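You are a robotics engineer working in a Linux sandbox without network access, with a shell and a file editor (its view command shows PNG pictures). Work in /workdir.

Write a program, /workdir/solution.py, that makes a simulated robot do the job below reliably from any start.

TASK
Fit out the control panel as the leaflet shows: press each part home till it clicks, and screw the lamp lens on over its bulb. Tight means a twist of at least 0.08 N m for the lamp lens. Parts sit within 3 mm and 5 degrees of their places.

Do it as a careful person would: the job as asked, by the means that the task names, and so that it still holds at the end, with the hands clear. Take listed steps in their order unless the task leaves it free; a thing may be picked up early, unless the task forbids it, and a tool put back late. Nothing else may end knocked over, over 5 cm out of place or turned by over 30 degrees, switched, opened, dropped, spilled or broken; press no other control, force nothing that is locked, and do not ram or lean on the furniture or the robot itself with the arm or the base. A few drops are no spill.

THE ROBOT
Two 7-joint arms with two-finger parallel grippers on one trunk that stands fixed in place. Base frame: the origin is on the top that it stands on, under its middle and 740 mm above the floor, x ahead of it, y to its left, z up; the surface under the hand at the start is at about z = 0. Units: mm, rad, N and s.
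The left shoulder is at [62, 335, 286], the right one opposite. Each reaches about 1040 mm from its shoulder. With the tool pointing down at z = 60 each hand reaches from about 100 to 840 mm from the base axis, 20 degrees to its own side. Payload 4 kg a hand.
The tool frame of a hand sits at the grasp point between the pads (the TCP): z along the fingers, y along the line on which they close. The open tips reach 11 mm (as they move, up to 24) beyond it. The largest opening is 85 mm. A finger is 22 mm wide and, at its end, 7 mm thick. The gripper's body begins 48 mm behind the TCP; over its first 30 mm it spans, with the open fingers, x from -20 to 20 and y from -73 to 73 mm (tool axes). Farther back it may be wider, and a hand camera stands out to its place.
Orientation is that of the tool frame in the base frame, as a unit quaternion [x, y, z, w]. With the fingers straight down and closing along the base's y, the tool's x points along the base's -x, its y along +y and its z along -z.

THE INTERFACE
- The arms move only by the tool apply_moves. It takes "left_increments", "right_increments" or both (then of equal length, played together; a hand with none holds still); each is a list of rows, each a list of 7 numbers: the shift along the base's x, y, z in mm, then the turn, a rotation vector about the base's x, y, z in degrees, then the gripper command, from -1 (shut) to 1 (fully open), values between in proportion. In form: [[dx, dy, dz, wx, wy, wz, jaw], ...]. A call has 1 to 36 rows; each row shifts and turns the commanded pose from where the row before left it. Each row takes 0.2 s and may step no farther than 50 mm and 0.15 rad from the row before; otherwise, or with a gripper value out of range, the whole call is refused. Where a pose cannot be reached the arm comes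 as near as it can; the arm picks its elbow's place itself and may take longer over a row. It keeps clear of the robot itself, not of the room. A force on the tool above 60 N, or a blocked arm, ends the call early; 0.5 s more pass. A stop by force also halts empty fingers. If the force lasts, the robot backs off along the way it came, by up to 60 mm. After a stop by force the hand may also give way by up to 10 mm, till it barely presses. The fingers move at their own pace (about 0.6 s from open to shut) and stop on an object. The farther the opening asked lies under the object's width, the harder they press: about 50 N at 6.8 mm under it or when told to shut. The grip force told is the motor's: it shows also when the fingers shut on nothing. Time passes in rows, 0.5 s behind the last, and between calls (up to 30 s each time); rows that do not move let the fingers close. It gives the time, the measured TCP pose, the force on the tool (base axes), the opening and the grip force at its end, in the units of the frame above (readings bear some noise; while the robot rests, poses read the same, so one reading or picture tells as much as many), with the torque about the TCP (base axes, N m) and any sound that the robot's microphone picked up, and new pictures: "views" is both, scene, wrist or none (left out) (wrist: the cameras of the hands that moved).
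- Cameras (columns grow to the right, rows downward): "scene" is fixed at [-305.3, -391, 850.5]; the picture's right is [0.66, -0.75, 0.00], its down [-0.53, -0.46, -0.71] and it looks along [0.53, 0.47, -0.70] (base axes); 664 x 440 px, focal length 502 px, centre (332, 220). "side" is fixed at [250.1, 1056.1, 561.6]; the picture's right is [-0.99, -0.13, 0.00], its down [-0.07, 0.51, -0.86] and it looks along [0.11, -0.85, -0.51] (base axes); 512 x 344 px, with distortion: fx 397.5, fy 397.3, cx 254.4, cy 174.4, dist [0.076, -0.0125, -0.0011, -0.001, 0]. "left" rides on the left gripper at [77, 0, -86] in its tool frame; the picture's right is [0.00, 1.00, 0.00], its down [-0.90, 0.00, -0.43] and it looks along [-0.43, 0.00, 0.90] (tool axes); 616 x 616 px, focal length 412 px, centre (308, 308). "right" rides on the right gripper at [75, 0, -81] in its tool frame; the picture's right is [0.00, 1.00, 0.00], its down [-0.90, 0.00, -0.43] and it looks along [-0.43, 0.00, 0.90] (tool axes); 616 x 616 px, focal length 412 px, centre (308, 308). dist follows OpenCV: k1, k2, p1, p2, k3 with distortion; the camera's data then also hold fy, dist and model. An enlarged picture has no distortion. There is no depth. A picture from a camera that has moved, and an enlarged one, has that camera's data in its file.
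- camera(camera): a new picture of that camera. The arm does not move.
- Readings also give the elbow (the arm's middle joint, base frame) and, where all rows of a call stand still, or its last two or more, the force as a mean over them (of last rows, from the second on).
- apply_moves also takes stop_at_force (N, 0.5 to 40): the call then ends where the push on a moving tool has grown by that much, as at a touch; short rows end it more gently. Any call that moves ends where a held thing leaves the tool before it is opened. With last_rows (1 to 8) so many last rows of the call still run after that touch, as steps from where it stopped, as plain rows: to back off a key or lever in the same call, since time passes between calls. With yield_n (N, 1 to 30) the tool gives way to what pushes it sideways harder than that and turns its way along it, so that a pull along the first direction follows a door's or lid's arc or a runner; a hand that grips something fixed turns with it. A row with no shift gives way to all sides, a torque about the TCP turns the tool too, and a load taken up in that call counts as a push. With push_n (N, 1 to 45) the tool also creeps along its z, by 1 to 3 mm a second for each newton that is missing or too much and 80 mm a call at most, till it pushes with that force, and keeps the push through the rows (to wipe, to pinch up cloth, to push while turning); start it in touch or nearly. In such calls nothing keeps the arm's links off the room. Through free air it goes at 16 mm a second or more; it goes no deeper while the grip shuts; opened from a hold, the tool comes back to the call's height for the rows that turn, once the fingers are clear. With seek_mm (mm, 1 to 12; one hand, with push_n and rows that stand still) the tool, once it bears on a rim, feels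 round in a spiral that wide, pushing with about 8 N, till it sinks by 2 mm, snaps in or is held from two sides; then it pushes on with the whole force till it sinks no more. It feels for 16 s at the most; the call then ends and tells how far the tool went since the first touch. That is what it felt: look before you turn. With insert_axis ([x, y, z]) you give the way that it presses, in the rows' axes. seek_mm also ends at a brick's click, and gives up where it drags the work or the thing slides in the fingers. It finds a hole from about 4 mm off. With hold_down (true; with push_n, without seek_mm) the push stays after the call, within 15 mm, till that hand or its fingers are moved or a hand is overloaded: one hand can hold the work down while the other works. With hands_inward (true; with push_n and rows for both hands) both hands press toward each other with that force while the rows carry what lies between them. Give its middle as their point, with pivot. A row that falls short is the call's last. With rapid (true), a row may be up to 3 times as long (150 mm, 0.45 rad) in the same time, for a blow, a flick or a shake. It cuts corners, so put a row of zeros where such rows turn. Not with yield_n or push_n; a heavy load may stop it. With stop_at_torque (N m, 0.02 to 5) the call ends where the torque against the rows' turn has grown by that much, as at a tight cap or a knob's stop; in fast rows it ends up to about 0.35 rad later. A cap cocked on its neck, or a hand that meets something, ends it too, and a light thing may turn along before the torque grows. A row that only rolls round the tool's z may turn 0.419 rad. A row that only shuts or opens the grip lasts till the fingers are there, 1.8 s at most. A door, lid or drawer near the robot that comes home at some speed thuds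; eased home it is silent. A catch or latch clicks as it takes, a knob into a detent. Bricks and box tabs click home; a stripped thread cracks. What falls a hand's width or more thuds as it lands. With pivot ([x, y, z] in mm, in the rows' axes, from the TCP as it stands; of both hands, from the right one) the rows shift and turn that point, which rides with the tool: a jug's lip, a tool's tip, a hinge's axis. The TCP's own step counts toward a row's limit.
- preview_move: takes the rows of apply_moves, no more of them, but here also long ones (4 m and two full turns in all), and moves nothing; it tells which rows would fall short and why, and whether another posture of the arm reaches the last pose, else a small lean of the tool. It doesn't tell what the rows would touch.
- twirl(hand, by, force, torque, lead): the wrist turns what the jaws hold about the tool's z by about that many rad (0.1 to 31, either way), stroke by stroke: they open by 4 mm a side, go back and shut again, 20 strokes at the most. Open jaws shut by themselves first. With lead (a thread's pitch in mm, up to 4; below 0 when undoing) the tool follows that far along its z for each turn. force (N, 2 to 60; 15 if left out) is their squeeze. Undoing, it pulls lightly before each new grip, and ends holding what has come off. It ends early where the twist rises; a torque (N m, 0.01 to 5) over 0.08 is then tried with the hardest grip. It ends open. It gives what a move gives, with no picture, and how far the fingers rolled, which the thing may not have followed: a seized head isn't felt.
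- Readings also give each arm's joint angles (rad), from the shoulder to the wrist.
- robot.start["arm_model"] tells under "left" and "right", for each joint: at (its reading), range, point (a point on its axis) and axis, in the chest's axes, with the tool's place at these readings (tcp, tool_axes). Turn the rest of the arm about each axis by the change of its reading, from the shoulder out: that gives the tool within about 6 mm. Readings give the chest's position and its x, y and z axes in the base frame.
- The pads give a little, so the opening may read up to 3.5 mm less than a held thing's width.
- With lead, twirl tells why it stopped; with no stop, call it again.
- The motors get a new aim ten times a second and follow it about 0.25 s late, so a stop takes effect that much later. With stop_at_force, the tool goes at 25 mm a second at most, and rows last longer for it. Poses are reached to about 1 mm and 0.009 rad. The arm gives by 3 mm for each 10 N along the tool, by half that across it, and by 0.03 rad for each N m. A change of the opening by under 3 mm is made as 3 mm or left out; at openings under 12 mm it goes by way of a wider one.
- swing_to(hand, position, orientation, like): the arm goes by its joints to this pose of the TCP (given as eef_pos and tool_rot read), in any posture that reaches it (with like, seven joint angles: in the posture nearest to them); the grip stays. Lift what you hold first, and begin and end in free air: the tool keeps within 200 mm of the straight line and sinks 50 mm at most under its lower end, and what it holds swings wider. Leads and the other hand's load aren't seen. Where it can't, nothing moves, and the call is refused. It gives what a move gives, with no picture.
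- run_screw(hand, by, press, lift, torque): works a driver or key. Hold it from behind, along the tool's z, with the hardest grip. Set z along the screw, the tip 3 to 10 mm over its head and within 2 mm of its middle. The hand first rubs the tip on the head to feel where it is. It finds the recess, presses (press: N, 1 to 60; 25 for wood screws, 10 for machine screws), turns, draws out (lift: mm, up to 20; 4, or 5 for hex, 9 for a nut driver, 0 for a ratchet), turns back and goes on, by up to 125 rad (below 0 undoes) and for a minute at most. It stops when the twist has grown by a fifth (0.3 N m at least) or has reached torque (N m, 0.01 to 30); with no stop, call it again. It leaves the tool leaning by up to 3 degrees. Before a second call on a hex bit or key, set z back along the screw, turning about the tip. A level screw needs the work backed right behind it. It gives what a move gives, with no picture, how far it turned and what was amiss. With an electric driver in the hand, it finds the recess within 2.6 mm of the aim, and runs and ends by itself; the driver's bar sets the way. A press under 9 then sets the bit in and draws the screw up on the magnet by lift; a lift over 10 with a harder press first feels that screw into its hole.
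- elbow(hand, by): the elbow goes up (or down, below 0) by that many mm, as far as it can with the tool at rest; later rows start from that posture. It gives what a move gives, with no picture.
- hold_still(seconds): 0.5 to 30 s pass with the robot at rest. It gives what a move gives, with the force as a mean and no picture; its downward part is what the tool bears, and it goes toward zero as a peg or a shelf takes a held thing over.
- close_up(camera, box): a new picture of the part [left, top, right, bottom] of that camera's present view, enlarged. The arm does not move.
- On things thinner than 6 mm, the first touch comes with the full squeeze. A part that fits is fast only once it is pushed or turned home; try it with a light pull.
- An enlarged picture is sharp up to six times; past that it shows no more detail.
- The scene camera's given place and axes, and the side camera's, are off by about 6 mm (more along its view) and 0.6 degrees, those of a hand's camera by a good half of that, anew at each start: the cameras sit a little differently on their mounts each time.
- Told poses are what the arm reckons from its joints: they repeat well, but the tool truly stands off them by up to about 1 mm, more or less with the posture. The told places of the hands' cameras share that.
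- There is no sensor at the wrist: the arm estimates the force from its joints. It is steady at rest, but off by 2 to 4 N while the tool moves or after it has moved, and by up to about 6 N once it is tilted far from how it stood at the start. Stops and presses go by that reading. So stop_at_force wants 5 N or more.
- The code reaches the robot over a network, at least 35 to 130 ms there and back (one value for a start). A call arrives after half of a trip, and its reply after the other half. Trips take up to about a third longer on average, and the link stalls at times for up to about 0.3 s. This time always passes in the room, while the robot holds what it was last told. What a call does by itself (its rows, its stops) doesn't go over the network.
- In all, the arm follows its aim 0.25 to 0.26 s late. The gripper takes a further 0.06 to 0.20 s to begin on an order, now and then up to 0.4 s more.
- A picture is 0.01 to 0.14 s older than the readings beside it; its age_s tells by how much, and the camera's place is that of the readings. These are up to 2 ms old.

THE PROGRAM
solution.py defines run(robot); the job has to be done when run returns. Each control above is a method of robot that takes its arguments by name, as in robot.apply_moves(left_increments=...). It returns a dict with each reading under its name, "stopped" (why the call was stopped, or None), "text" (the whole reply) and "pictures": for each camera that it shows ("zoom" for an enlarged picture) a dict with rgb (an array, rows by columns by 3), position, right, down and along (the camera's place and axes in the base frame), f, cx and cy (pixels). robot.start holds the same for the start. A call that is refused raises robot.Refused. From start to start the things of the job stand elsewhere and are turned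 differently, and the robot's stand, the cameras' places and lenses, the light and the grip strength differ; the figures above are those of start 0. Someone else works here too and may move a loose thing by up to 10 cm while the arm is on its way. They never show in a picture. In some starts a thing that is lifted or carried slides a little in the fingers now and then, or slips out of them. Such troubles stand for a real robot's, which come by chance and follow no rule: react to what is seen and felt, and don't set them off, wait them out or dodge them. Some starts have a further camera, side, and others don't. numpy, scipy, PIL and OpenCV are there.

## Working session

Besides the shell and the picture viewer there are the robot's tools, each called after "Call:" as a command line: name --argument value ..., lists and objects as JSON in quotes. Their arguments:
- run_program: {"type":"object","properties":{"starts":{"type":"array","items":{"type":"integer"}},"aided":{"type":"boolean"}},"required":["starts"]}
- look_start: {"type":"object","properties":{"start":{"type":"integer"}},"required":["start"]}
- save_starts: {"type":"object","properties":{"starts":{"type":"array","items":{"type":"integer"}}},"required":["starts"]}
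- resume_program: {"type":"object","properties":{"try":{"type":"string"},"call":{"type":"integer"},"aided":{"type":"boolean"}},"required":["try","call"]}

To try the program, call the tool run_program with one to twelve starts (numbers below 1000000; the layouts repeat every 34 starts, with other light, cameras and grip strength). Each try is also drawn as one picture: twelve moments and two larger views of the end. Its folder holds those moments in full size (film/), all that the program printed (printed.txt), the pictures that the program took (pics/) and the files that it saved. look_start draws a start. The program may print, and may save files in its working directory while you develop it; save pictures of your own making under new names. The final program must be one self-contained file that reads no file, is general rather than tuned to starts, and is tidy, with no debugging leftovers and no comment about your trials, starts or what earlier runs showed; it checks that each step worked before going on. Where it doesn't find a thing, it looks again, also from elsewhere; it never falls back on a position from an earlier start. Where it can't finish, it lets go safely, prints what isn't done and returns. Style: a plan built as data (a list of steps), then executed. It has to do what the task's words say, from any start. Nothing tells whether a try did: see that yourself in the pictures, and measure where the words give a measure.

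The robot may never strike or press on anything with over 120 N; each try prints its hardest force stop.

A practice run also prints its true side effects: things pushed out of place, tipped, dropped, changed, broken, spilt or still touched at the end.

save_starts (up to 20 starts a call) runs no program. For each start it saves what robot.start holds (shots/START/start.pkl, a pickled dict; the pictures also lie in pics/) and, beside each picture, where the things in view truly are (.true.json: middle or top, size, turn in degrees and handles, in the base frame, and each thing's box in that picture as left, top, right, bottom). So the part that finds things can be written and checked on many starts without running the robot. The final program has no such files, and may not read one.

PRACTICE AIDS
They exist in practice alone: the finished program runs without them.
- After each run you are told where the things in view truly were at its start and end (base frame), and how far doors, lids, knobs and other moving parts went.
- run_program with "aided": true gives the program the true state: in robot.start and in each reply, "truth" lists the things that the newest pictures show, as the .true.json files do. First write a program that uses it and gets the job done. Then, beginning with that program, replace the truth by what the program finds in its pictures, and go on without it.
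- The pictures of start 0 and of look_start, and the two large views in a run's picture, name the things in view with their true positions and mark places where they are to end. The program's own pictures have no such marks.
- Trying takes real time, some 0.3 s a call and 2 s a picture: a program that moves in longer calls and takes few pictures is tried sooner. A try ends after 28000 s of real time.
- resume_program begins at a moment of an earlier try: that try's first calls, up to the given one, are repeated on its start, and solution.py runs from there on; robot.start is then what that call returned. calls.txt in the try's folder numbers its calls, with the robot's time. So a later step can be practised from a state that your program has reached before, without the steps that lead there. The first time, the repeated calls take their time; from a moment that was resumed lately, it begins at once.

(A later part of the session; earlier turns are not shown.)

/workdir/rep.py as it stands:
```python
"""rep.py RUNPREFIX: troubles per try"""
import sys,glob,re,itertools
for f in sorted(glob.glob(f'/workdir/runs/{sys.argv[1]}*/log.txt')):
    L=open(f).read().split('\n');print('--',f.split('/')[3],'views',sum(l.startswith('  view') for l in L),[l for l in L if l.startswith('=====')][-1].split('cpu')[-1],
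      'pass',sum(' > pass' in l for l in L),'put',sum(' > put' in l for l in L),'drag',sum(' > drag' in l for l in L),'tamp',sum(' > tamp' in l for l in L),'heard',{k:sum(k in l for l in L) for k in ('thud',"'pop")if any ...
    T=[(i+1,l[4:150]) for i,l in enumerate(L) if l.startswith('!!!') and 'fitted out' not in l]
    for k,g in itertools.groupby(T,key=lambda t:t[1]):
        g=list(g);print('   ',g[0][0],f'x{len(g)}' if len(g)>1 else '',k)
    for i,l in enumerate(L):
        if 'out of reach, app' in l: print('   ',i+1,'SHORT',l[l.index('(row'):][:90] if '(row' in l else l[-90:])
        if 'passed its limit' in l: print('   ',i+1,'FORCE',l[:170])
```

```bash
cd /workdir && wc -l src/* && python3 rep.py 027 | head -150
```

```text
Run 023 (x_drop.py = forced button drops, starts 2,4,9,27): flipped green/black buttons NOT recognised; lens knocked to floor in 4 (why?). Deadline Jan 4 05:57
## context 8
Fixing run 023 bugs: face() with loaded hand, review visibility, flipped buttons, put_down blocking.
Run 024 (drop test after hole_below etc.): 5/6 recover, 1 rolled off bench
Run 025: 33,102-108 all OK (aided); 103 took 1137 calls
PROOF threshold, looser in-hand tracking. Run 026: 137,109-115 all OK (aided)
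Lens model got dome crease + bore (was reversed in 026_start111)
   109 src/10_geometry.py
    97 src/20_shapes.py
    82 src/30_arm.py
    54 src/35_colours.py
   207 src/40_models.py
   132 src/45_grips.py
   347 src/50_vision.py
   297 src/55_bench.py
   346 src/60_rig.py
   238 src/65_choices.py
   143 src/70_eyes.py
   369 src/80_work.py
    47 src/90_job.py
  2468 total
-- 027_start116 views 72  154 call 612 pass 13 put 3 drag 0 tamp 0 heard {}
-- 027_start117 views 73  156 call 603 pass 10 put 1 drag 0 tamp 0 heard {}
    457  press in the bulb: the left hand closed to 0 mm, not on the bulb as planned
-- 027_start118 views 76  177 call 633 pass 13 put 2 drag 0 tamp 0 heard {}
    258 x2 press in fuse 3 of 3: the right hand finds no way to [260. 300. 115.]
    394  press in relay 2 of 3: the left hand closed to 0 mm, not on the relay as planned
    562 x2 screw on the lens: the left hand met something on its way to the lens
-- 027_start119 views 305  312 call 1125 pass 14 put 1 drag 0 tamp 0 heard {'thud': 2}
    239  press in fuse 3 of 3: the fuse has left the left hand
    302  press in the timer: the timer has left the right hand
    649  press in the red button: the red button has left the left hand
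    677  press in the red button: the right hand finds no way to [ 400. -225.  115.]
    681  press in the red button: the right hand finds no way to [ 260. -300.  115.]
    685  press in the red button: the right hand finds no way to [ 260. -225.  115.]
    691  press in the red button: the red button has left the right hand
    874 x3 press in the red button: no red button is to be seen
-- 027_start120 views 88  205 call 692 pass 12 put 4 drag 0 tamp 0 heard {}
    612  screw on the lens: the left hand finds no way to [368. -51.  92.]
-- 027_start121 views 409  243 call 322 pass 0 put 1 drag 0 tamp 0 heard {}
    442  press in link plug 1 of 2: no link plug is to be seen
    670  press in link plug 1 of 2: no room can be made at the link plug
    895  press in link plug 1 of 2: no link plug is to be seen
    803 FORCE   [1047 2190s] apply right d[  3.6  -9.7 -16.5] n1 jaw85  -> [ 622.4 -183.9  168.1] F[-3. -2.  1.] w85.1/0 stopped in row 1 (right hand): the force on the tool passed its
    804 FORCE   [1048 2191s] apply right d[ 29.  -15.4 -14.4] n7 jaw85  -> [ 626.2 -176.9  177.9] F[-4. -1.  2.] w85.6/0 stopped in row 4 (right hand): the force on the tool passed its
-- 027_start122 views 72  149 call 607 pass 12 put 3 drag 0 tamp 0 heard {}
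-- 027_start123 views 68  143 call 552 pass 10 put 1 drag 0 tamp 0 heard {}
```

```bash
cd /workdir; head -120 runs/027_start121/log.txt | cut -c1-260
```

```text
===== survey the bench cpu 6 call 0
  [1 8s] apply left d[-224.3    2.1   97.5] n13 jaw85  -> [309.7  93.  385.7] F[ 2.  0. -1.] w85.1/0  
  [2 12s] apply right d[-128.5 -268.5   36.6] n13 jaw85  -> [ 329.8 -561.2  340.2] F[ 1. -0.  0.] w85.1/0  
  view 1 left None
  [5 17s] apply left d[ 19.8 467.  -45. ] n13 jaw85  -> [330.4 559.1 339.8] F[ 1.  0. -1.] w85.1/0  
  [6 21s] apply right d[-18.9 467.6  44.3] n12 jaw85  -> [310.5 -93.7 384. ] F[ 2. -0.  0.] w85.1/0  
  [7 23s] apply left d[-0.4  0.9  0. ] n1 jaw85  -> [329.5 561.  340.2] F[ 2. -0. -1.] w85.1/0  
  view 2 right None
  [10 28s] apply left d[  13.8 -272.3   45.1] n7 jaw85  -> [344.  289.5 384.5] F[ 0. -1. -0.] w85.1/0  
  [11 32s] apply right d[  19.5 -466.3  -44. ] n12 jaw85  -> [ 329.8 -558.9  340. ] F[ 1. -0. -0.] w85.1/0  
  view 3 left None
  [14 37s] swing right   -> [ 343.3 -288.1  384.3] F[ 2. -0.  0.] w85.1/0  
  [15 40s] apply left d[-14.  270.6 -44.5] n7 jaw85  -> [329.7 558.6 339.4] F[ 0.  1. -0.] w85.1/0  
  view 4 right None
  [18 48s] apply left d[  -7.4 -509.4 -110.9] n14 jaw85  -> [323.   50.4 229. ] F[ 2. -1. -0.] w85.1/0  
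  view 5 left None
  [21 52s] apply left d[-37.6  60.1  -0.4] n9 jaw85  -> [284.7 109.4 229.6] F[ 1. -1. -2.] w85.1/0  
  view 6 left None
  [24 57s] apply left d[  27.3 -113.6   -0.9] n13 jaw85  -> [312.7  -4.  227.8] F[ 0.  2. -1.] w85.1/0  
  view 7 left None
  [27 62s] apply left d[ 17.5 563.7 112.2] n16 jaw85  -> [329.5 559.9 339.9] F[-0. -2. -0.] w85.1/0  
  [28 65s] apply right d[ -13.5  303.5 -156.6] n10 jaw85  -> [328.6  15.6 226.6] F[ 2. -1. -0.] w85.1/0  
  view 8 right None
  [31 71s] swing right   -> [285.2 -47.2 227.5] F[ 3.  0. -2.] w85.1/0  
  view 9 right None
  [34 79s] swing right   -> [312.3  67.3 227.8] F[ 0. -1.  0.] w85.1/0  
  view 10 right None
  [37 88s] apply left d[ 154.6 -410.5   45.5] n21 jaw85  -> [485.3 150.3 386.4] F[-1. -0.  0.] w85.1/0  
  [38 93s] apply right d[  17.8 -627.3  112.3] n16 jaw85  -> [ 330.  -559.1  339.6] F[ 2. -1. -1.] w85.1/0  
  view 11 left None
  [41 96s] apply left d[-338.1   31.    -0.7] n9 jaw85  -> [146.  181.4 385.2] F[ 3. -1.  0.] w85.1/0  
  [42 98s] apply right d[-0.1 -0.8  0.4] n1 jaw85  -> [ 329.7 -560.4  339.8] F[ 1. -1. -2.] w85.1/0  
  view 12 left None
  [45 104s] swing left   -> [144.2 479.6 385.7] F[ 3. -2. -0.] w85.1/0  
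  [46 105s] apply right d[0.2 0.5 0.5] n1 jaw85  -> [ 329.9 -560.4  340.7] F[ 0. -1. -2.] w85.1/0  
  view 13 left None
  [49 109s] apply left d[302.8 -28.4  -0.4] n8 jaw85  -> [446.5 452.1 385.6] F[ 1. -0. -1.] w85.1/0  
  [50 110s] apply right d[ 0.1  0.3 -0.7] n1 jaw85  -> [ 329.9 -560.1  339.8] F[ 0. -0. -0.] w85.1/0  
  view 14 left None
  [53 115s] apply left d[-148.1   -4.7   -0.1] n13 jaw85  -> [299.4 446.9 385.9] F[ 0. -1. -1.] w85.1/0  
  [54 116s] apply right d[0.1 0.2 0. ] n1 jaw85  -> [ 330.  -559.4  339.8] F[ 1. -0. -0.] w85.1/0  
  view 15 left None
  [57 121s] apply right d[153.9 469.6  44.5] n13 jaw85  -> [483.4 -90.3 383.7] F[ 0. -2. -0.] w85.1/0  
  [58 123s] apply left d[ 30.7 113.  -46. ] n4 jaw85  -> [329.9 558.4 339.7] F[-0.  0.  1.] w85.1/0  
  view 16 right None
  [61 127s] apply right d[-339.6  -39.5    0.8] n9 jaw85  -> [ 144.1 -129.9  384.6] F[2. 2. 0.] w85.1/0  
  [62 128s] apply left d[0.1 1.5 0.3] n1 jaw85  -> [330.3 560.1 339.8] F[-0. -1.  0.] w85.1/0  
  view 17 right None
  [65 133s] swing right   -> [ 239.2 -293.5  335.7] F[2. 0. 0.] w85.1/0  
  [66 137s] swing right   -> [ 143.3 -419.8  383.9] F[ 3. -1.  0.] w85.1/0  
  [67 139s] apply left d[-0.3  0.1  0.3] n1 jaw85  -> [329.4 561.2 339.7] F[ 0. -0.  0.] w85.1/0  
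  view 18 right None
  [70 143s] apply right d[303.1  28.3   0.3] n8 jaw85  -> [ 446.7 -391.9  384.1] F[ 1. -0.  1.] w85.1/0  
  [71 144s] apply left d[ 0.5 -1.1  0.1] n1 jaw85  -> [330.1 560.3 339.8] F[ 1. -0. -1.] w85.1/0  
  view 19 right None
  [74 148s] apply right d[-148.6    4.6    0.3] n13 jaw85  -> [ 298.5 -386.5  384.4] F[ 2. -1. -1.] w85.1/0  
  [75 149s] apply left d[-0.1 -0.3  0.3] n1 jaw85  -> [330.5 559.5 340.3] F[ 1. -0. -1.] w85.1/0  
  view 20 right None
  find_parts v1-20 56s green button [ 282. -166.    8.] 1.43; red button [ 167. -388.   13.] 1.26; relay [304. -96.  19.] 1.15; relay [ 366. -175.   11.] 1.15; lens [425. 291.  15.] 1.08; relay [ 467. -223.   11.] 0.98; black button [ 150. -225.    8.] 0.97 MI
  [78 183s] apply right d[ 297.5  308.3 -233.7] n13 jaw85  -> [595.4 -72.9 157.1] F[-6.  0. 10.] w85.6/1  
  [79 184s] apply right d[ 0.9 -5.4 -6.4] n1 jaw85  -> [595.8 -76.4 153.7] F[-8.  3. 17.] w86.1/2  
  view 21 right [ 598. -110.   12.]
  confirm [(0.76, 0.33)] []
  [82 195s] apply left d[ -38.2 -448.4 -180.6] n13 jaw85  -> [293.7 111.9 159.7] F[ 0. -1. -1.] w85.1/0  
  view 22 left None
  [85 198s] apply left d[   2.6 -147.1    0.2] n4 jaw85  -> [296.1 -35.6 160.1] F[ 0. -0. -1.] w85.1/0  
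  view 23 left None
  [88 202s] apply left d[ 24.9 172.9  -0.4] n9 jaw85  -> [320.5 136.6 160.5] F[ 0. -1. -0.] w85.1/0  
  view 24 left None
  [91 206s] apply left d[   0.3 -159.1   -0.7] n4 jaw85  -> [321.8 -22.  159.3] F[ 1.  1. -0.] w85.1/0  
  view 25 left None
  [94 211s] swing left   -> [289.3  80.6 107.8] F[-0.  0. -1.] w85.1/0  
  [95 215s] swing left   -> [317.9  82.2 160.1] F[-0.  1. -1.] w85.1/0  
  view 26 left None
  [98 218s] apply left d[   0.1 -160.2   -0.1] n5 jaw85  -> [317.5 -77.5 159.6] F[ 2.  1. -0.] w85.1/0  
  view 27 left None
  LOSE black button [ 150. -225.    8.]
  find_parts v22-27 28s  MISSING ['link plug', 'fuse', 'timer', 'bulb', 'black button'] FAINT []
  [101 251s] apply left d[166.4 227.4 226.2] n10 jaw85  -> [484.1 149.2 385.6] F[-2. -1. -2.] w85.1/0  
  [102 255s] apply right d[-266.1 -481.6  186.5] n15 jaw85  -> [ 330.9 -565.4  330.3] F[ 2. -0. -0.] w85.1/0  
  [103 256s] apply right d[-0.9  5.4  9.7] n1 jaw85  -> [ 330.6 -560.   339.6] F[ 2. -1. -1.] w85.1/0  
  view 28 left None
  [106 260s] apply left d[-338.8   23.1   -0.1] n9 jaw85  -> [146.1 172.1 385.2] F[1. 0. 0.] w85.1/0  
  [107 261s] apply right d[-0.8 -0.2  0.3] n1 jaw85  -> [ 330.1 -560.3  339.7] F[ 2. -1.  0.] w85.1/0  
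  view 29 left None
  [110 268s] swing left   -> [145.1 479.5 385.7] F[ 1. -1.  1.] w85.1/0  
  [111 269s] apply right d[-0.1  0.2  0.1] n1 jaw85  -> [ 329.9 -560.2  339.8] F[2. 0. 0.] w85.1/0  
  view 30 left None
  [114 273s] apply left d[302.  -28.3  -0.5] n8 jaw85  -> [447.3 450.8 384.3] F[ 1.  0. -1.] w85.1/0  
  [115 274s] apply right d[0.1 0.2 0.1] n1 jaw85  -> [ 329.5 -559.3  339.9] F[ 3. -0.  0.] w85.1/0  
  view 31 left None
  [118 278s] apply left d[-148.8   -3.6    1.2] n13 jaw85  -> [298.9 447.6 386.2] F[ 3. -0. -1.] w85.1/0  
  [119 279s] apply right d[ 0.4 -0.7  0.2] n1 jaw85  -> [ 330.1 -560.3  340.8] F[ 2. -0. -0.] w85.1/0  
  view 32 left None
  [122 286s] apply right d[153.6 470.3  43.5] n21 jaw85  -> [483.6 -90.  384.4] F[ 2. -1.  1.] w85.1/0  
  [123 287s] apply left d[ 30.9 112.4 -46.2] n4 jaw85  -> [329.4 561.  340.1] F[ 1. -2. -0.] w85.1/0  
  view 33 right None
  [126 292s] apply right d[-337.   -31.3    0.2] n9 jaw85  -> [ 147.5 -120.7  384.9] F[ 1. -1. -1.] w85.1/0  
  [127 293s] apply left d[ 0.5  0.2 -0.4] n1 jaw85  -> [330.3 560.3 339. ] F[ 1. -1.  0.] w85.1/0  
  view 34 right None
  [130 298s] swing right   -> [ 144.1 -419.7  384.7] F[ 1. -0.  1.] w85.1/0  
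  [131 299s] apply left d[-0.3 -0.2  0.9] n1 jaw85  -> [329.6 559.8 340.3] F[ 0. -1. -1.] w85.1/0  
  view 35 right None
  [134 304s] apply right d[300.4  36.9  -0.5] n9 jaw85  -> [ 443.8 -383.1  384. ] F[-0. -1. -1.] w85.1/0  
  [135 304s] apply left d[ 0.3  0.2 -0.2] n1 jaw85  -> [330.4 560.2 340. ] F[ 0. -2. -1.] w85.1/0  
  view 36 right None
  [138 309s] apply right d[-142.9   30.1    0.7] n9 jaw85  -> [ 301.1 -353.   384.3] F[ 3. -2.  0.] w85.1/0  
  [139 310s] apply left d[-0.3 -0.2  0. ] n1 jaw85  -> [329.6 559.8 339.9] F[ 1. -0. -1.] w85.1/0  
  view 37 right None
  [142 316s] apply left d[  -8.3 -528.6  -33.1] n14 jaw85  -> [321.5  32.2 306.3] F[0. 0. 1.] w85.1/0  
  view 38 left None
  find_parts v28-38 33s bulb [ 251. -432.    8.] 1.21 MISSING ['link plug', 'fuse', 'timer', 'black button'] FAINT []
  [145 350s] apply right d[ 198.1 -164.5 -147.1] n9 jaw85  -> [ 498.4 -517.8  238.5] F[1. 0. 0.] w85.1/0  
  view 39 right None
  [148 354s] apply right d[  0.9 216.2  -1. ] n6 jaw85  -> [ 500.3 -302.6  236.8] F[ 3. -1.  0.] w85.1/0  
  view 40 right None
  [151 357s] apply right d[ -0.7 217.1   0.4] n6 jaw85  -> [499.8 -85.1 237.2] F[ 3. -1. -0.] w85.1/0  
  view 41 right None
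  [154 360s] apply left d[176.9 100.7 -68.3] n6 jaw85  -> [497.8 131.4 238.7] F[-1.  2. -1.] w85.1/0  
  view 42 left None
```

```bash
cd /workdir && cat src/50_vision.py src/55_bench.py
```

```text
ALBEDO = {"wood": 0.0, "grey": 0.48, "white": 0.75, "pine": 0.4}
BEARINGS = 8
EDGE_WORTH = 5.0
WOBBLE = np.array([0.3, 0.3, 0.3, 0.0006, 0.0006, 0.0006])
MOUNT_SPREAD = np.array([5, 5, 10, 0.01, 0.01, 0.01])


def spread_of(mm, degrees):
    return np.r_[np.broadcast_to(mm, 3), np.radians(np.broadcast_to(degrees, 3))]


def screens(blocks):
    """Blocks as (solids, pose) pairs, for what only hides things."""
    return [([Solid((CORNERS[:, None] * b[12:15] + b[15] * FACINGS).reshape(-1, 3), None)],
             pose(b[3:12].reshape(3, 3).T, b[:3])) for b in blocks]


class Camera:
    """A pinhole camera and a picture of it."""

    def __init__(self, T, f, centre, rgb):
        self.pose, self.f, self.centre, self.rgb = T, f, centre, rgb
        self.size = np.array(rgb.shape[1::-1])

    @property
    def eye(self):
        return self.pose[:3, 3]

    def project(self, points):
        local = (points - self.eye) @ self.pose[:3, :3]
        return local[..., :2] / np.maximum(local[..., 2:], 1) * self.f + self.centre, local[..., 2]

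    def rays(self, pixels):
        return np.concatenate([(pixels - self.centre) / self.f, np.ones((*pixels.shape[:-1], 1))], -1) @ self.pose[:3, :3].T


class View(Camera):
    """A picture at the resolution for searching, and what the known things lead one to expect in its pixels."""

    def __init__(self, picture, hand, distance):
        axes = np.column_stack([picture[name] for name in ("right", "down", "along")])
        self.told = pose(Rotation.from_matrix(axes).as_matrix(), picture["position"])
        rgb, centre = np.ascontiguousarray(picture["rgb"][..., :3]), np.array([picture["cx"], picture["cy"]])
        self.sharp = Camera(self.told, picture["f"], centre - 0.5, rgb)
        shrink = max(1, round(0.5 * picture["f"] / distance))
        rgb = cv2.resize(rgb, None, fx=1 / shrink, fy=1 / shrink, interpolation=cv2.INTER_AREA)
        super().__init__(self.told, picture["f"] / shrink, centre / shrink - 0.5, rgb)
        self.hand, self.scale, self.cast, self.robot, self.open_light = hand, self.f / distance, np.zeros(2), [], True
        self.edges = self.edge_maps()

    def mounted(self, mount):
        self.pose = self.sharp.pose = self.told @ mount
        return self

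    def lookup(self, points):
        """The pixel of each point, and whether the point shows there."""
        pixels, depth = self.project(points)
        u, v = np.moveaxis(np.clip(pixels + 0.5, 0, self.size - 1).astype(int), -1, 0)
        inside = ((pixels >= 0) & (pixels <= self.size - 1)).all(-1) & (depth > 20)
        return (v, u), inside & (depth < self.depth[v, u] + 2.5)

    def edge_maps(self):
        """Per bearing of an edge's normal, how near each pixel lies to such an edge, less what is usual around it."""
        image = cv2.GaussianBlur(cv2.log(self.rgb.astype(np.float32) + 30), (0, 0), 0.8)
        dx, dy = (cv2.Sobel(image, -1, *order, scale=1 / 8) for order in ((1, 0), (0, 1)))
        xx, yy, xy = (dx * dx).mean(2), (dy * dy).mean(2), (dx * dy).mean(2)
        angle, slope = 0.5 * np.arctan2(2 * xy, xx - yy), 1000 * np.sqrt(xx + yy)
        found = cv2.Canny(*((slope * wave(angle)).astype(np.int16) for wave in (np.cos, np.sin)), 22, 45, L2gradient=True)
        maps, window = [], 2 * int(12 * self.scale) + 1
        for k in range(BEARINGS):
            apart = (found == 0) | (np.cos(2 * angle - 2 * math.pi * k / BEARINGS) < 0.75)
            distance = cv2.distanceTransform(apart.astype(np.uint8), cv2.DIST_L2, 3)
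            distance = np.minimum(distance / max(1.2, 0.9 * self.scale), 50)
            near = 0.7 / (1 + distance ** 2) + 0.45 / (1 + (distance / 3) ** 2)
            maps.append((100 * (near - cv2.blur(near, (window, window)) - 0.15)).astype(np.int8))
        return np.array(maps)

    def expect(self, things):
        """Work out depth and material in each pixel from (solids, pose) pairs."""
        self.depth = np.full(self.size[::-1], 3000, np.float32)
        self.label = np.full(self.size[::-1], UNKNOWN, np.uint8)
        for solids, T in things + self.robot:
            self.draw(solids, T)
        a, b, light = self.tones()
        light = light - self.lighting(a, b, light)
        blown = np.clip((self.rgb.min(2) - np.float32(238)) / 14, 0, 1)
        self.tone = tone_index(a * (1 - blown), b * (1 - blown), light + blown * np.maximum(0.95 - light, 0))
        return self.explain()

    def draw(self, solids, T):
        eye = apply(inverse(T), self.eye)
        for solid in solids:
            pixels, depth = self.project(apply(T, solid.corners))
            left, top = np.clip(pixels.min(0), 0, self.size).astype(int)
            right, bottom = np.clip(pixels.max(0) + 2, 0, self.size).astype(int)
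            if depth.max() < 20 or right - left < 2 or bottom - top < 2:
                continue
            columns, rows = (right - left + 1) // 2, (bottom - top + 1) // 2
            grid = np.stack(np.meshgrid(left - 0.5 + (np.arange(columns) + 0.5) * (right - left) / columns,
                                        top - 0.5 + (np.arange(rows) + 0.5) * (bottom - top) / rows), -1)
            depth = solid.entry(eye, self.rays(grid).reshape(-1, 3) @ T[:3, :3]).reshape(rows, columns)
            depth = cv2.resize(depth.astype(np.float32), (right - left, bottom - top), interpolation=cv2.INTER_NEAREST_EXACT)
            nearer = depth < self.depth[top:bottom, left:right] + 0.3
            self.depth[top:bottom, left:right][nearer] = depth[nearer]
            self.label[top:bottom, left:right][nearer] = MATERIALS.index(solid.material) if solid.material else UNKNOWN

    def tones(self):
        """Two ratios between the colours, and the brightness, all as logarithms."""
        red, green, blue = cv2.split(cv2.log(cv2.GaussianBlur(self.rgb.astype(np.float32), (0, 0), 0.6) + 12))
        return red - green - np.float32(self.cast[0]), green - blue - np.float32(self.cast[1]), (red + green + blue) / 3

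    def lighting(self, a, b, light):
        """How bright the bench's wood would be around each pixel."""
        usual = np.array([(*COLOURS[name][:2], ALBEDO.get(name, np.nan)) for name in MATERIALS] + [(0, 0, np.nan)], np.float32)
        miss = np.dstack([a, b, light])[::6, ::6] - usual[self.label[::6, ::6]]
        level = miss[..., 2]
        known = np.isfinite(level) & (np.hypot(miss[..., 0], miss[..., 1]) < 0.15)
        if known.mean() < 0.08:
            return np.float32(np.median(light) - 0.2)
        field = np.full_like(level, np.median(level[known]))
        level = np.where(known, level, field)
        for tolerance, blur in ((0.3, 22 * self.scale), (0.15, 14 * self.scale), (0.1, 8 * self.scale)):
            weight = known / (1 + ((level - field) / tolerance) ** 2) ** 2 + np.float32(1e-3)
            field = cv2.GaussianBlur(weight * level, (0, 0), blur) / cv2.GaussianBlur(weight, (0, 0), blur)
        return cv2.resize(field, tuple(map(int, self.size)))

    def explain(self):
        """How well each pixel suits what is expected there or just beside it, as a logarithm."""
        usual = np.zeros(self.label.shape, np.float32)
        for k in np.flatnonzero(np.bincount(self.label.ravel())):
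            near = cv2.dilate((self.label == k).astype(np.uint8), np.ones((5, 5), np.uint8)) > 0
            suits = SUITS[k, UP if MATERIALS[k] in ("wood", "paper") else ANY_SLOPE].take(self.tone[near]) if k < UNKNOWN else 0.8
            usual[near] = np.maximum(usual[near], suits)
        self.usual = np.log((usual if self.open_light else 0 * usual + 0.15) + np.float32(0.2))
        return self

    def reach(self, x, y, z):
        """For points in the camera's axes: their pixels' flat indices, and whether they show."""
        scale = np.float32(self.f) / np.maximum(z, 20)
        u, v = x * scale + np.float32(self.centre[0] + 0.5), y * scale + np.float32(self.centre[1] + 0.5)
        inside = (u >= 0) & (u < self.size[0]) & (v >= 0) & (v < self.size[1]) & (z > 20)
        index = (v.astype(np.int32) * int(self.size[0]) + u.astype(np.int32)) * inside
        return index, inside & (z < self.depth.take(index) + 2.5)


def evidence(model, poses, view):
    """For each pose: the evidence of colours, that of edges, and the area of the model that shows."""
    results = []
    for batch in np.array_split(poses.astype(np.float32), 1 + len(poses) // 300):
        local = inverse(view.pose).astype(np.float32) @ batch
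        R, t = local[:, :3, :3], local[:, :3, 3]
        toward = unit(-np.einsum("nji,nj->ni", R, t) - model.middle).astype(np.float32)
        side = (toward @ model.DIRECTIONS.T).argmax(1)
        index, shown = view.reach(*(R[:, i] @ model.points.T + t[:, i, None] for i in range(3)))
        weight = np.maximum(toward @ model.normals.T, 0) * model.shown[side] * shown
        rise = batch[:, 2, :3] @ model.normals.T
        shade = sum((rise > slope).astype(np.int32) for slope in SLOPES) if view.open_light else IN_HAND
        gain = FAVOUR.take((model.materials * len(SHADES) + shade) * FAVOUR.shape[2] + view.tone.take(index))
        colours = (weight * (gain - view.usual.take(index))).sum(1)
        x, y, z = (R @ model.edges[side].swapaxes(1, 2) + t[..., None]).swapaxes(0, 1)
        dx, dy, dz = (R @ model.tangents[side].swapaxes(1, 2)).swapaxes(0, 1)
        index, shown = view.reach(x, y, z)
        bearing = (np.arctan2(x * dz - dx * z, dy * z - y * dz) * (BEARINGS / math.pi) + BEARINGS + 0.5).astype(np.int32)
        edges = (view.edges.take(bearing % BEARINGS * view.depth.size + index) * model.lengths[side] * shown).sum(1)
        results.append([colours, edges * EDGE_WORTH / 100, weight.sum(1)])
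    return np.hstack(results)


def judge(model, poses, views):
    """The evidence for each pose, less charges for sinking into the bench and for an unlikely attitude."""
    sunk = np.maximum(-1.5 - (poses[:, 2, :3] @ model.points.T).min(1) - poses[:, 2, 3], 0) * (model.radius < 60)
    colours, edges, area = sum(evidence(model, poses, view) for view in views)
    return colours + edges - area * (0.1 * sunk + 0.15 * model.upright * np.minimum(4 * (1 - poses[:, 2, 2]), 1))


def climb(model, poses, views, spread, rounds=8, tries=24, axes=None, keep=1.0):
    """Improve each pose by ever smaller random steps; gives the poses, best first, and their scores."""
    poses, axes = np.array(poses).reshape(-1, 4, 4), np.eye(3) if axes is None else axes
    for k in range(rounds):
        steps = RANDOM.normal(0, 1, (len(poses), tries, 6)) * spread * 0.75 ** k * RANDOM.uniform(0.2, 1, (len(poses), tries, 1))
        steps[:, 0] = 0
        turns = Rotation.from_rotvec(steps[..., 3:].reshape(-1, 3) @ axes.T).as_matrix()
        trial = poses.repeat(tries, 0)
        middles = trial[:, :3, :3] @ model.middle + trial[:, :3, 3] + steps[..., :3].reshape(-1, 3) @ axes.T
        turns = turns @ trial[:, :3, :3]
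        trial = poses_of(turns, middles - turns @ model.middle)
        scores = judge(model, trial, views).reshape(-1, tries)
        order = np.argsort(-scores.max(1))[:math.ceil(keep * len(poses))]
        poses, scores = trial.reshape(-1, tries, 4, 4)[order, scores.argmax(1)[order]], scores.max(1)[order]
    return poses, scores


def outline(model, T, view):
    """Points on the model's visible edges, and the edges' normals in the sharp picture."""
    camera, solids = view.sharp, []
    for solid in model.solids:
        pixels, depth = camera.project(apply(T, solid.corners))
        if depth.min() > 20 and (pixels.max(0) > 0).all() and (pixels.min(0) < camera.size).all():
            solids.append(solid)
    if not solids:
        return np.empty((0, 3)), np.empty((0, 2))
    local = inverse(T) @ view.pose
    points, tangents, lengths = contour(solids, local[:3, 3], local[:3, 2], spacing=0.8 if model.radius < 60 else 3.0)
    pixels, depth = camera.project(apply(T, points))
    normals = unit(camera.project(apply(T, points + 0.1 * tangents))[0] - pixels)[:, ::-1] * [1, -1]
    keep = (lengths > 0) & ((pixels > 5) & (pixels < camera.size - 6)).all(1)
    for side in (-2, 2):
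        u, v = np.clip((pixels + 0.5) * view.f / camera.f + side * normals, 0, view.size - 1).astype(int).T
        keep &= depth < view.depth[v, u] + 5
    return points[keep], normals[keep]


def find_edges(model, T, view, reach):
    """Edge points of the model, the planes through the camera in which the picture has them, and their contrast."""
    points, normals = outline(model, T, view)
    if not len(points):
        return points, points, np.empty(0)
    camera = view.sharp
    pixels, depth = camera.project(apply(T, points))
    reach = float(np.clip(reach * camera.f / np.median(depth), 1.5, 40))
    offsets = np.arange(-math.ceil(reach) - 2, math.ceil(reach) + 2.1, 0.5)
    image, profile = cv2.GaussianBlur(camera.rgb.astype(np.float32), (0, 0), 0.7), 0
    for along in (-1.5, 0, 1.5):
        line = ((pixels + along * normals[:, ::-1] * [1, -1])[:, None] + offsets[:, None] * normals[:, None]).astype(np.float32)
        profile = profile + cv2.remap(image, line[..., 0], line[..., 1], cv2.INTER_LINEAR, borderMode=cv2.BORDER_REPLICATE) / 3
    slope = np.linalg.norm(profile[:, 4:] - profile[:, :-4], axis=2)
    before, here, after, offsets = slope[:, :-2], slope[:, 1:-1], slope[:, 2:], offsets[3:-3]
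    merit = ((here >= before) & (here > after)) * np.minimum(here, 40) * np.exp(-0.5 * (offsets / (0.6 * reach)) ** 2)
    best = np.arange(len(points)), merit.argmax(1)
    offset = offsets[best[1]] + 0.25 * (before - after)[best] / np.minimum((before - 2 * here + after)[best], -1e-6)
    planes = unit(np.column_stack([camera.f * normals, -(normals * (pixels - camera.centre)).sum(1) - offset]))
    return points, planes, np.where(merit[best] > 0, here[best], 0)


def adjust(found, views, start, axes, spread, tolerances, state=None, mounts=False):
    """Least squares for a step of the thing about the axes, a wobble of each view and a step of each camera mount."""
    count = len(views)
    prior = np.r_[spread, np.tile(WOBBLE, count), np.tile(MOUNT_SPREAD * (1 if mounts else 1e-4), 2)] ** -2.0
    state = np.zeros(len(prior)) if state is None else state
    for tolerance in tolerances:
        centred = axes @ nudge(state)
        T = centred @ inverse(axes) @ start
        normal, pull = np.diag(prior), prior * state
        for k, (view, (points, planes, contrast)) in enumerate(zip(views, found)):
            own, mount = np.arange(6) + 6 * (k + 1), np.arange(6) + 6 * (count + 1 + (view.hand == "right"))
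            camera = view.pose @ nudge(state[own] + state[mount])
            local = apply(inverse(camera) @ T, points)
            miss = (planes * local).sum(1)
            facing = planes @ camera[:3, :3].T @ axes[:3, :3]
            lever = (apply(T, points) - centred[:3, 3]) @ axes[:3, :3]
            by_camera = -np.hstack([planes, np.cross(local, planes)])
            J = np.hstack([facing, np.cross(lever, facing), by_camera, by_camera])
            scale = np.maximum(tolerance, 0.45 * local[:, 2] / view.sharp.f)
< truncated lines 254-388 >
...models = {kind: Model(solids, 120 if kind == "bulb" else 240, "button" in kind)
                       for kind, solids in part_solids().items()}
        self.panel_model = Model(panel_solids(), 1000)
        self.panel, self.furniture, self.parts, self.lost, self.leads, self.refuted = None, [], [], [], [], []
        self.mounts = {hand: np.eye(4) for hand in HANDS}
        self.casts = {hand: np.zeros(2) for hand in HANDS}

    def things(self, without=()):
        return [thing for thing in [self.panel] + self.furniture + self.parts if thing and thing not in without]

    def obstacles(self, without=()):
        return np.vstack([thing.blocks for thing in self.things(without) if not thing.hand])

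    def room(self):
        """Everything that the arms must keep clear of."""
        if not self.furniture:
            return np.vstack([TOP, UNSEEN])
        return np.vstack([TOP, placed(self.panel.pose, SURROUNDINGS), self.obstacles()])

    def seat(self, kind, number):
        return self.panel.pose @ shift(*SEATS[kind][number])

    def vacancy(self, kind):
        """The first seat for this kind of part that is still empty."""
        taken = [part.seat for part in self.parts if part.kind == kind]
        return self.seat(kind, min(set(range(len(SEATS[kind]))) - set(taken)))

    def loose(self, kind=None):
        return [part for part in self.parts if part.seat is None and kind in (None, part.kind)]

    def in_panel(self, part):
        return not part.hand and (np.abs(apply(inverse(self.panel.pose), part.middle)[:2]) < (118, 165)).all()

    def lose(self, part):
        """Forget a part, but not where to begin looking for it."""
        self.parts.remove(part)
        self.lost.append(part)
        self.leads.append(part.middle * [1, 1, 0])

    def adopt(self, part):
        """Add a part; if it was lost at this place, it keeps its record."""
        for old in self.lost:
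            if old.kind == part.kind and np.linalg.norm(old.middle - part.middle) < 20:
                part.tries, part.shifts, part.margin = old.tries, old.shifts, old.margin
        self.parts.append(part)

    def refute(self, part):
        """Forget a part, and ask for better proof before believing in one at its place again."""
        self.refuted.append((part.kind, part.middle))
        self.lose(part)

    def scenery(self, without=()):
        if self.panel:
            top = [box("wood", *(BENCH_LOW + BENCH_HIGH) / 2, -30, (*(BENCH_HIGH - BENCH_LOW), 30))], self.panel.pose
        else:
            top = [box("wood", 330, 0, -30, (700, 1000, 30))], HERE
        return [top] + [(thing.model.solids, thing.pose) for thing in self.things(without)]

    def prepare(self, views, without=()):
        """Bring views up to date with the calibration and with what is known."""
        for view in views:
            view.cast = self.casts.get(view.hand, view.cast)
            view.mounted(self.mounts.get(view.hand, HERE)).expect(self.scenery(without))
        return views

    def balance(self, views, material):
        """Learn the colour cast of each camera from a material that fills much of its pictures."""
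        for hand in {view.hand for view in views}:
            own = [view for view in views if view.hand == hand]
            hues = np.vstack([np.dstack(view.tones()[:2])[view.label == MATERIALS.index(material)] for view in own])
            hues, cast = hues - COLOURS[material][:2], np.zeros(2)
            for tolerance in (0.18, 0.12, 0.1, 0.08):
                alike = hues[np.linalg.norm(hues - cast, axis=1) < tolerance]
                cast = np.median(alike, axis=0) if len(alike) > 2000 else cast
            self.casts[hand] = own[0].cast + cast

    def find_panel(self, views):
        self.balance(self.prepare(views), "wood")
        self.prepare(views)
        model, poses = self.panel_model, flat_poses(np.arange(200, 451, 14), np.arange(-400, 401, 14), (-12, 0, 12))
        poses, _ = climb(model, best_poses(model, poses, views, 12), views, spread_of((8, 8, 0), (0, 0, 5)), keep=0.7)
        if max(self.panel_in(view, poses[0])[1] for view in views) > 0.5:
            self.panel = Thing("panel", model, poses[0])
        return self.panel

    def panel_in(self, view, T):
        """The panel's pose as one view has it, and the share of its edges that show."""
        if evidence(self.panel_model, T[None], view)[2, 0] < 15000:
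            return T, 0
        poses, _ = climb(self.panel_model, [T] * 5, [view], spread_of((6, 6, 10), (0.3, 0.3, 1)), 11, 24, keep=0.8)
        return fit(self.panel_model, poses[0], [view], (3, 2, 1.5, 1), spread_of(10, 1))

    def calibrate(self, views):
        """Find the panel's exact pose together with the true places of the hands' cameras."""
        T, used, found = self.panel.pose, [], []
        for view in self.prepare(views, [self.panel]):
            seen, share = self.panel_in(view, T)
            if share > 0.5:
                used.append(view)
                found.append(find_edges(self.panel_model, seen, view, 1))
        for view in used:
            view.mounted(HERE)
        self.panel.pose, state = adjust(found, used, T, T, spread_of((30, 30, 1.5), (0.1, 0.1, 10)),
                                        (30, 10, 3, 1, 0.5, 0.3, 0.3), mounts=True)
        self.mounts = {"left": nudge(state[-12:-6]), "right": nudge(state[-6:])}
        self.balance(self.prepare(used), "grey")
        return used

    def find_furniture(self, views):
        """The leaflet behind the panel and the wooden holder on either side of it."""
        self.furniture = []
        self.prepare(views)
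        for kind, solids, xs, ys in (("leaflet", leaflet_solids(), (120, 260), (-160, 160)),
                                     ("holder", holder_solids(140), (-160, 120), (230, 450)),
                                     ("holder", holder_solids(124), (-120, 160), (-450, -230))):
            model = Model(solids, 500)
            poses = self.panel.pose @ flat_poses(np.arange(*xs, 12), np.arange(*ys, 12), (-16, -8, 0, 8, 16))
            near = self.best_views(views, model, self.panel.pose @ shift(np.mean(xs), np.mean(ys)), 5)
            poses, _ = climb(model, best_poses(model, poses, near, 24), near, spread_of((9, 9, 0), (0, 0, 4)), 10, keep=0.8)
            poses = poses[0] @ flat_poses(np.arange(-27, 28, 3), np.arange(-27, 28, 3), np.arange(-4.5, 5, 1.5))
            colours, edges, _ = sum(evidence(model, poses, view) for view in views[-12:])
            T, _ = fit(model, poses[np.argmax(edges + colours / 30)], views[-12:], (3, 2, 1.5), spread_of((5, 5, 0.1), (0.05, 0.05, 3)))
            self.furniture.append(Thing(kind, model, T))

    @staticmethod
    def best_views(views, model, T, count):
        """The views that show most of a thing at this pose, with different directions preferred."""
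        middle = apply(T, model.middle)
        ways = unit([view.eye - middle for view in views])
        points = apply(T, model.points[::4]) * [1, 1, 0] + Z * np.maximum(apply(T, model.points[::4])[:, 2:], 3)
        shown = np.array([view.lookup(points)[1].mean() for view in views])
        merit = shown ** 3 * [view.f / np.linalg.norm(view.eye - middle) for view in views] * (shown > 0.25)
        chosen = []
        while len(chosen) < count and merit.max() > 0:
            chosen.append(views[merit.argmax()])
            way, merit[merit.argmax()] = ways[merit.argmax()], 0
            merit *= np.clip(np.linalg.norm(ways - way, axis=1) / 0.5, 0.3, 1)
        return chosen

    def blobs(self, kind, views, count):
        """Places where the views agree on the colour of this kind of part."""
        model, step = self.models[kind], 4.0
        grid = grid_of(*(np.arange(a, b, step) for a, b in zip(BENCH_LOW, BENCH_HIGH - 40)), model.size.min() * 0.7 + np.array([0, 13, 26]))
        grid = apply(self.panel.pose, grid)
        total, seen = np.zeros((2, *grid.shape[:-1]), np.float32)
        for view in views:
            gain = FAVOUR[MATERIALS.index(model.solids[0].material), 2:4].max(0).take(view.tone) - view.usual
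            width = max(3, round(0.6 * np.median(model.size) * view.scale))
            pixel, shown = view.lookup(grid)
            total += shown * np.maximum(cv2.blur(np.maximum(gain, -0.6), (width, width)), -0.5)[pixel]
            seen += shown
        mean = total / (seen + 0.7)
        level, mean, places = mean.argmax(2), mean.max(2), []
        while len(places) < count and mean.max() > 0.15:
            i, j = np.unravel_index(mean.argmax(), mean.shape)
            places.append(grid[i, j, level[i, j]])
            mean[np.linalg.norm(grid[:, :, 0, :2] - places[-1][:2], axis=2) < max(14, 0.75 * model.radius)] = 0
        return places

    @staticmethod
    def trust(model, T, share, views):
        """How well the views bear out a pose; parts that are truly there come to about 1."""
        colours, edges, area = sum(evidence(model, T[None], view) for view in views)[:, 0]
        return 0.5 * colours / (area + 100) + 0.8 * share

    def missing(self, kind):
        return len(SEATS[kind]) - sum(part.kind == kind for part in self.parts)

    def comb(self, kind, views, count):
        """Places in the panel and on the holders where the outline of this kind of part shows best."""
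        model, seeds = self.models[kind], []
        for thing in [self.panel] + [thing for thing in self.furniture if thing.kind == "holder"]:
            step = 1.5 + model.radius / 10
            spots = grid_of(*(np.arange(a - 8, b + 8, step) for a, b in zip(thing.model.low[:2], thing.model.high[:2])), [0]).reshape(-1, 3)
            for solid in thing.model.solids:
                spots[(np.abs(spots - solid.block[:3])[:, :2] < (solid.high - solid.low)[:2] / 2 + 2).all(1) & (spots[:, 2] < solid.high[2]), 2] = solid.high[2]
            spots = apply(thing.pose, spots + Z * model.size.min() / 2)
            for tile in np.array_split(spots, 1 + len(spots) // 1500):
                near = self.best_views(views, model, pose(None, tile.mean(0)), 3)
                turns = np.array([turn(Z, yaw) @ turn(Y, 90) for yaw in range(0, 360, 30)])
                if near:
                    poses = best_poses(model, centred(model, np.tile(turns, (len(tile), 1, 1)), tile.repeat(len(turns), 0)), near, 25)
                    poses, scores = climb(model, poses, near, spread_of(2.5, 12), 6, 16)
                    seeds += [(score / len(near), apply(T, model.middle)) for score, T in zip(scores, poses)]
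        places = []
        for _, place in sorted(seeds, key=lambda seed: -seed[0]):
            if len(places) < count and all(np.linalg.norm(place - other) > model.radius for other in places):
                places.append(place)
        return places

    def plausible(self, part):
        """Whether a part rests on something without being inside it, or in the shade under the leaflet."""
        x, y, _ = apply(inverse(self.furniture[0].pose), part.middle)
        if x > 25 and abs(y) < 205:
            return False
        others = self.things([part])
        hard = np.vstack([thing.blocks for thing in others if thing.kind not in ("leaflet", "holder")])
        lowest = apply(part.pose, part.model.corners)[:, 2].min()
        touch = clearance(part.blocks, np.vstack([thing.blocks for thing in others]), 10)[0]
        return clearance(part.blocks[:1], hard, 1)[0] > -4 and min(lowest, touch) < 5

    def ground(self, points):
        """The height of the wide, level face that lies under each point."""
        levels = np.zeros(len(points))
        for thing in [self.panel] + self.furniture[1:]:
            local = apply(inverse(thing.pose), points)
            for solid in thing.model.solids:
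                if (solid.high - solid.low)[:2].prod() > 5000:
                    over = (np.abs(local - solid.block[:3]) < solid.block[12:15] - 2)[:, :2].all(1) & (local[:, 2] > solid.high[2] - 6)
                    levels[over] = np.maximum(levels[over], apply(thing.pose, solid.high)[2])
        return levels

    def settled(self, part, T, eye):
        """Views leave the distance in doubt: the pose slid along the line of sight onto the ground, if it lies there."""
        way, corners = unit(eye - apply(T, part.model.middle)), apply(T, part.model.corners)
        lowest = (corners[:, 2] - self.ground(corners)).min()
        down = shift(*-way * lowest / max(way[2], 0.5)) @ T
        free = lowest < 0 or clearance(placed(down, part.model.blocks[:1]), self.obstacles([part]), 1)[0] > -1
        return down if abs(lowest) < 8 and free else T

    def review(self, views):
        """Forget the loose parts that fresh views don't show where they were."""
        self.prepare(views, self.loose())
        for part in self.loose():
            around = part.middle + grid_of((-15, 0, 15), (-15, 0, 15), [15])
            near = [view for view in self.best_views(views, part.model, part.pose, 3) if view.lookup(around)[1].all()]
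            if near and not part.hand:
                poses, _ = climb(part.model, [part.pose] * 3, near, spread_of(2, 4), 5, 16)
                if self.trust(part.model, *sharpen(part.model, poses[:1], near), near) < 0.45:
                    self.lose(part)

    def find_parts(self, views):
        """Add the parts that the views show and that are not known yet; the plainest colours come last.
        Gives the finds that were too faint to be added."""
        self.prepare(views)
        plain, faint = ("timer", "fuse", "black button", "bulb"), []
        for kinds, search, least in ((("relay", "red button", "lens", "link plug", "green button"), self.blobs, 0.65),
                                     (plain[:2], self.blobs, 0.7), (plain[2:], self.blobs, 0.85), (plain, self.comb, 0.6)):
            found = []
            for kind in filter(self.missing, kinds):
                model = self.models[kind]
                for place in search(kind, views, self.missing(kind) + 3):
                    near = self.best_views(views, model, pose(None, place - model.middle), 4)
                    if near:
                        T, share = locate(model, place, near)
                        found.append((self.trust(model, T, share, near) - 0.1 * (len(near) < 2), Thing(kind, model, tidied(kind, T))))
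            for trust, part in sorted(found, key=lambda entry: -entry[0]):
                doubt = any(kind == part.kind and np.linalg.norm(place - part.middle) < 20 for kind, place in self.refuted)
                if trust > least + 0.4 * doubt and self.missing(part.kind) and self.plausible(part):
                    self.adopt(part)
                    for view in views:
                        view.draw(part.model.solids, part.pose)
                elif trust > 0.5 and not doubt:
                    faint.append((trust, part))
            for view in views:
                view.explain()
        return [part for _, part in sorted(faint, key=lambda entry: -entry[0])]
```

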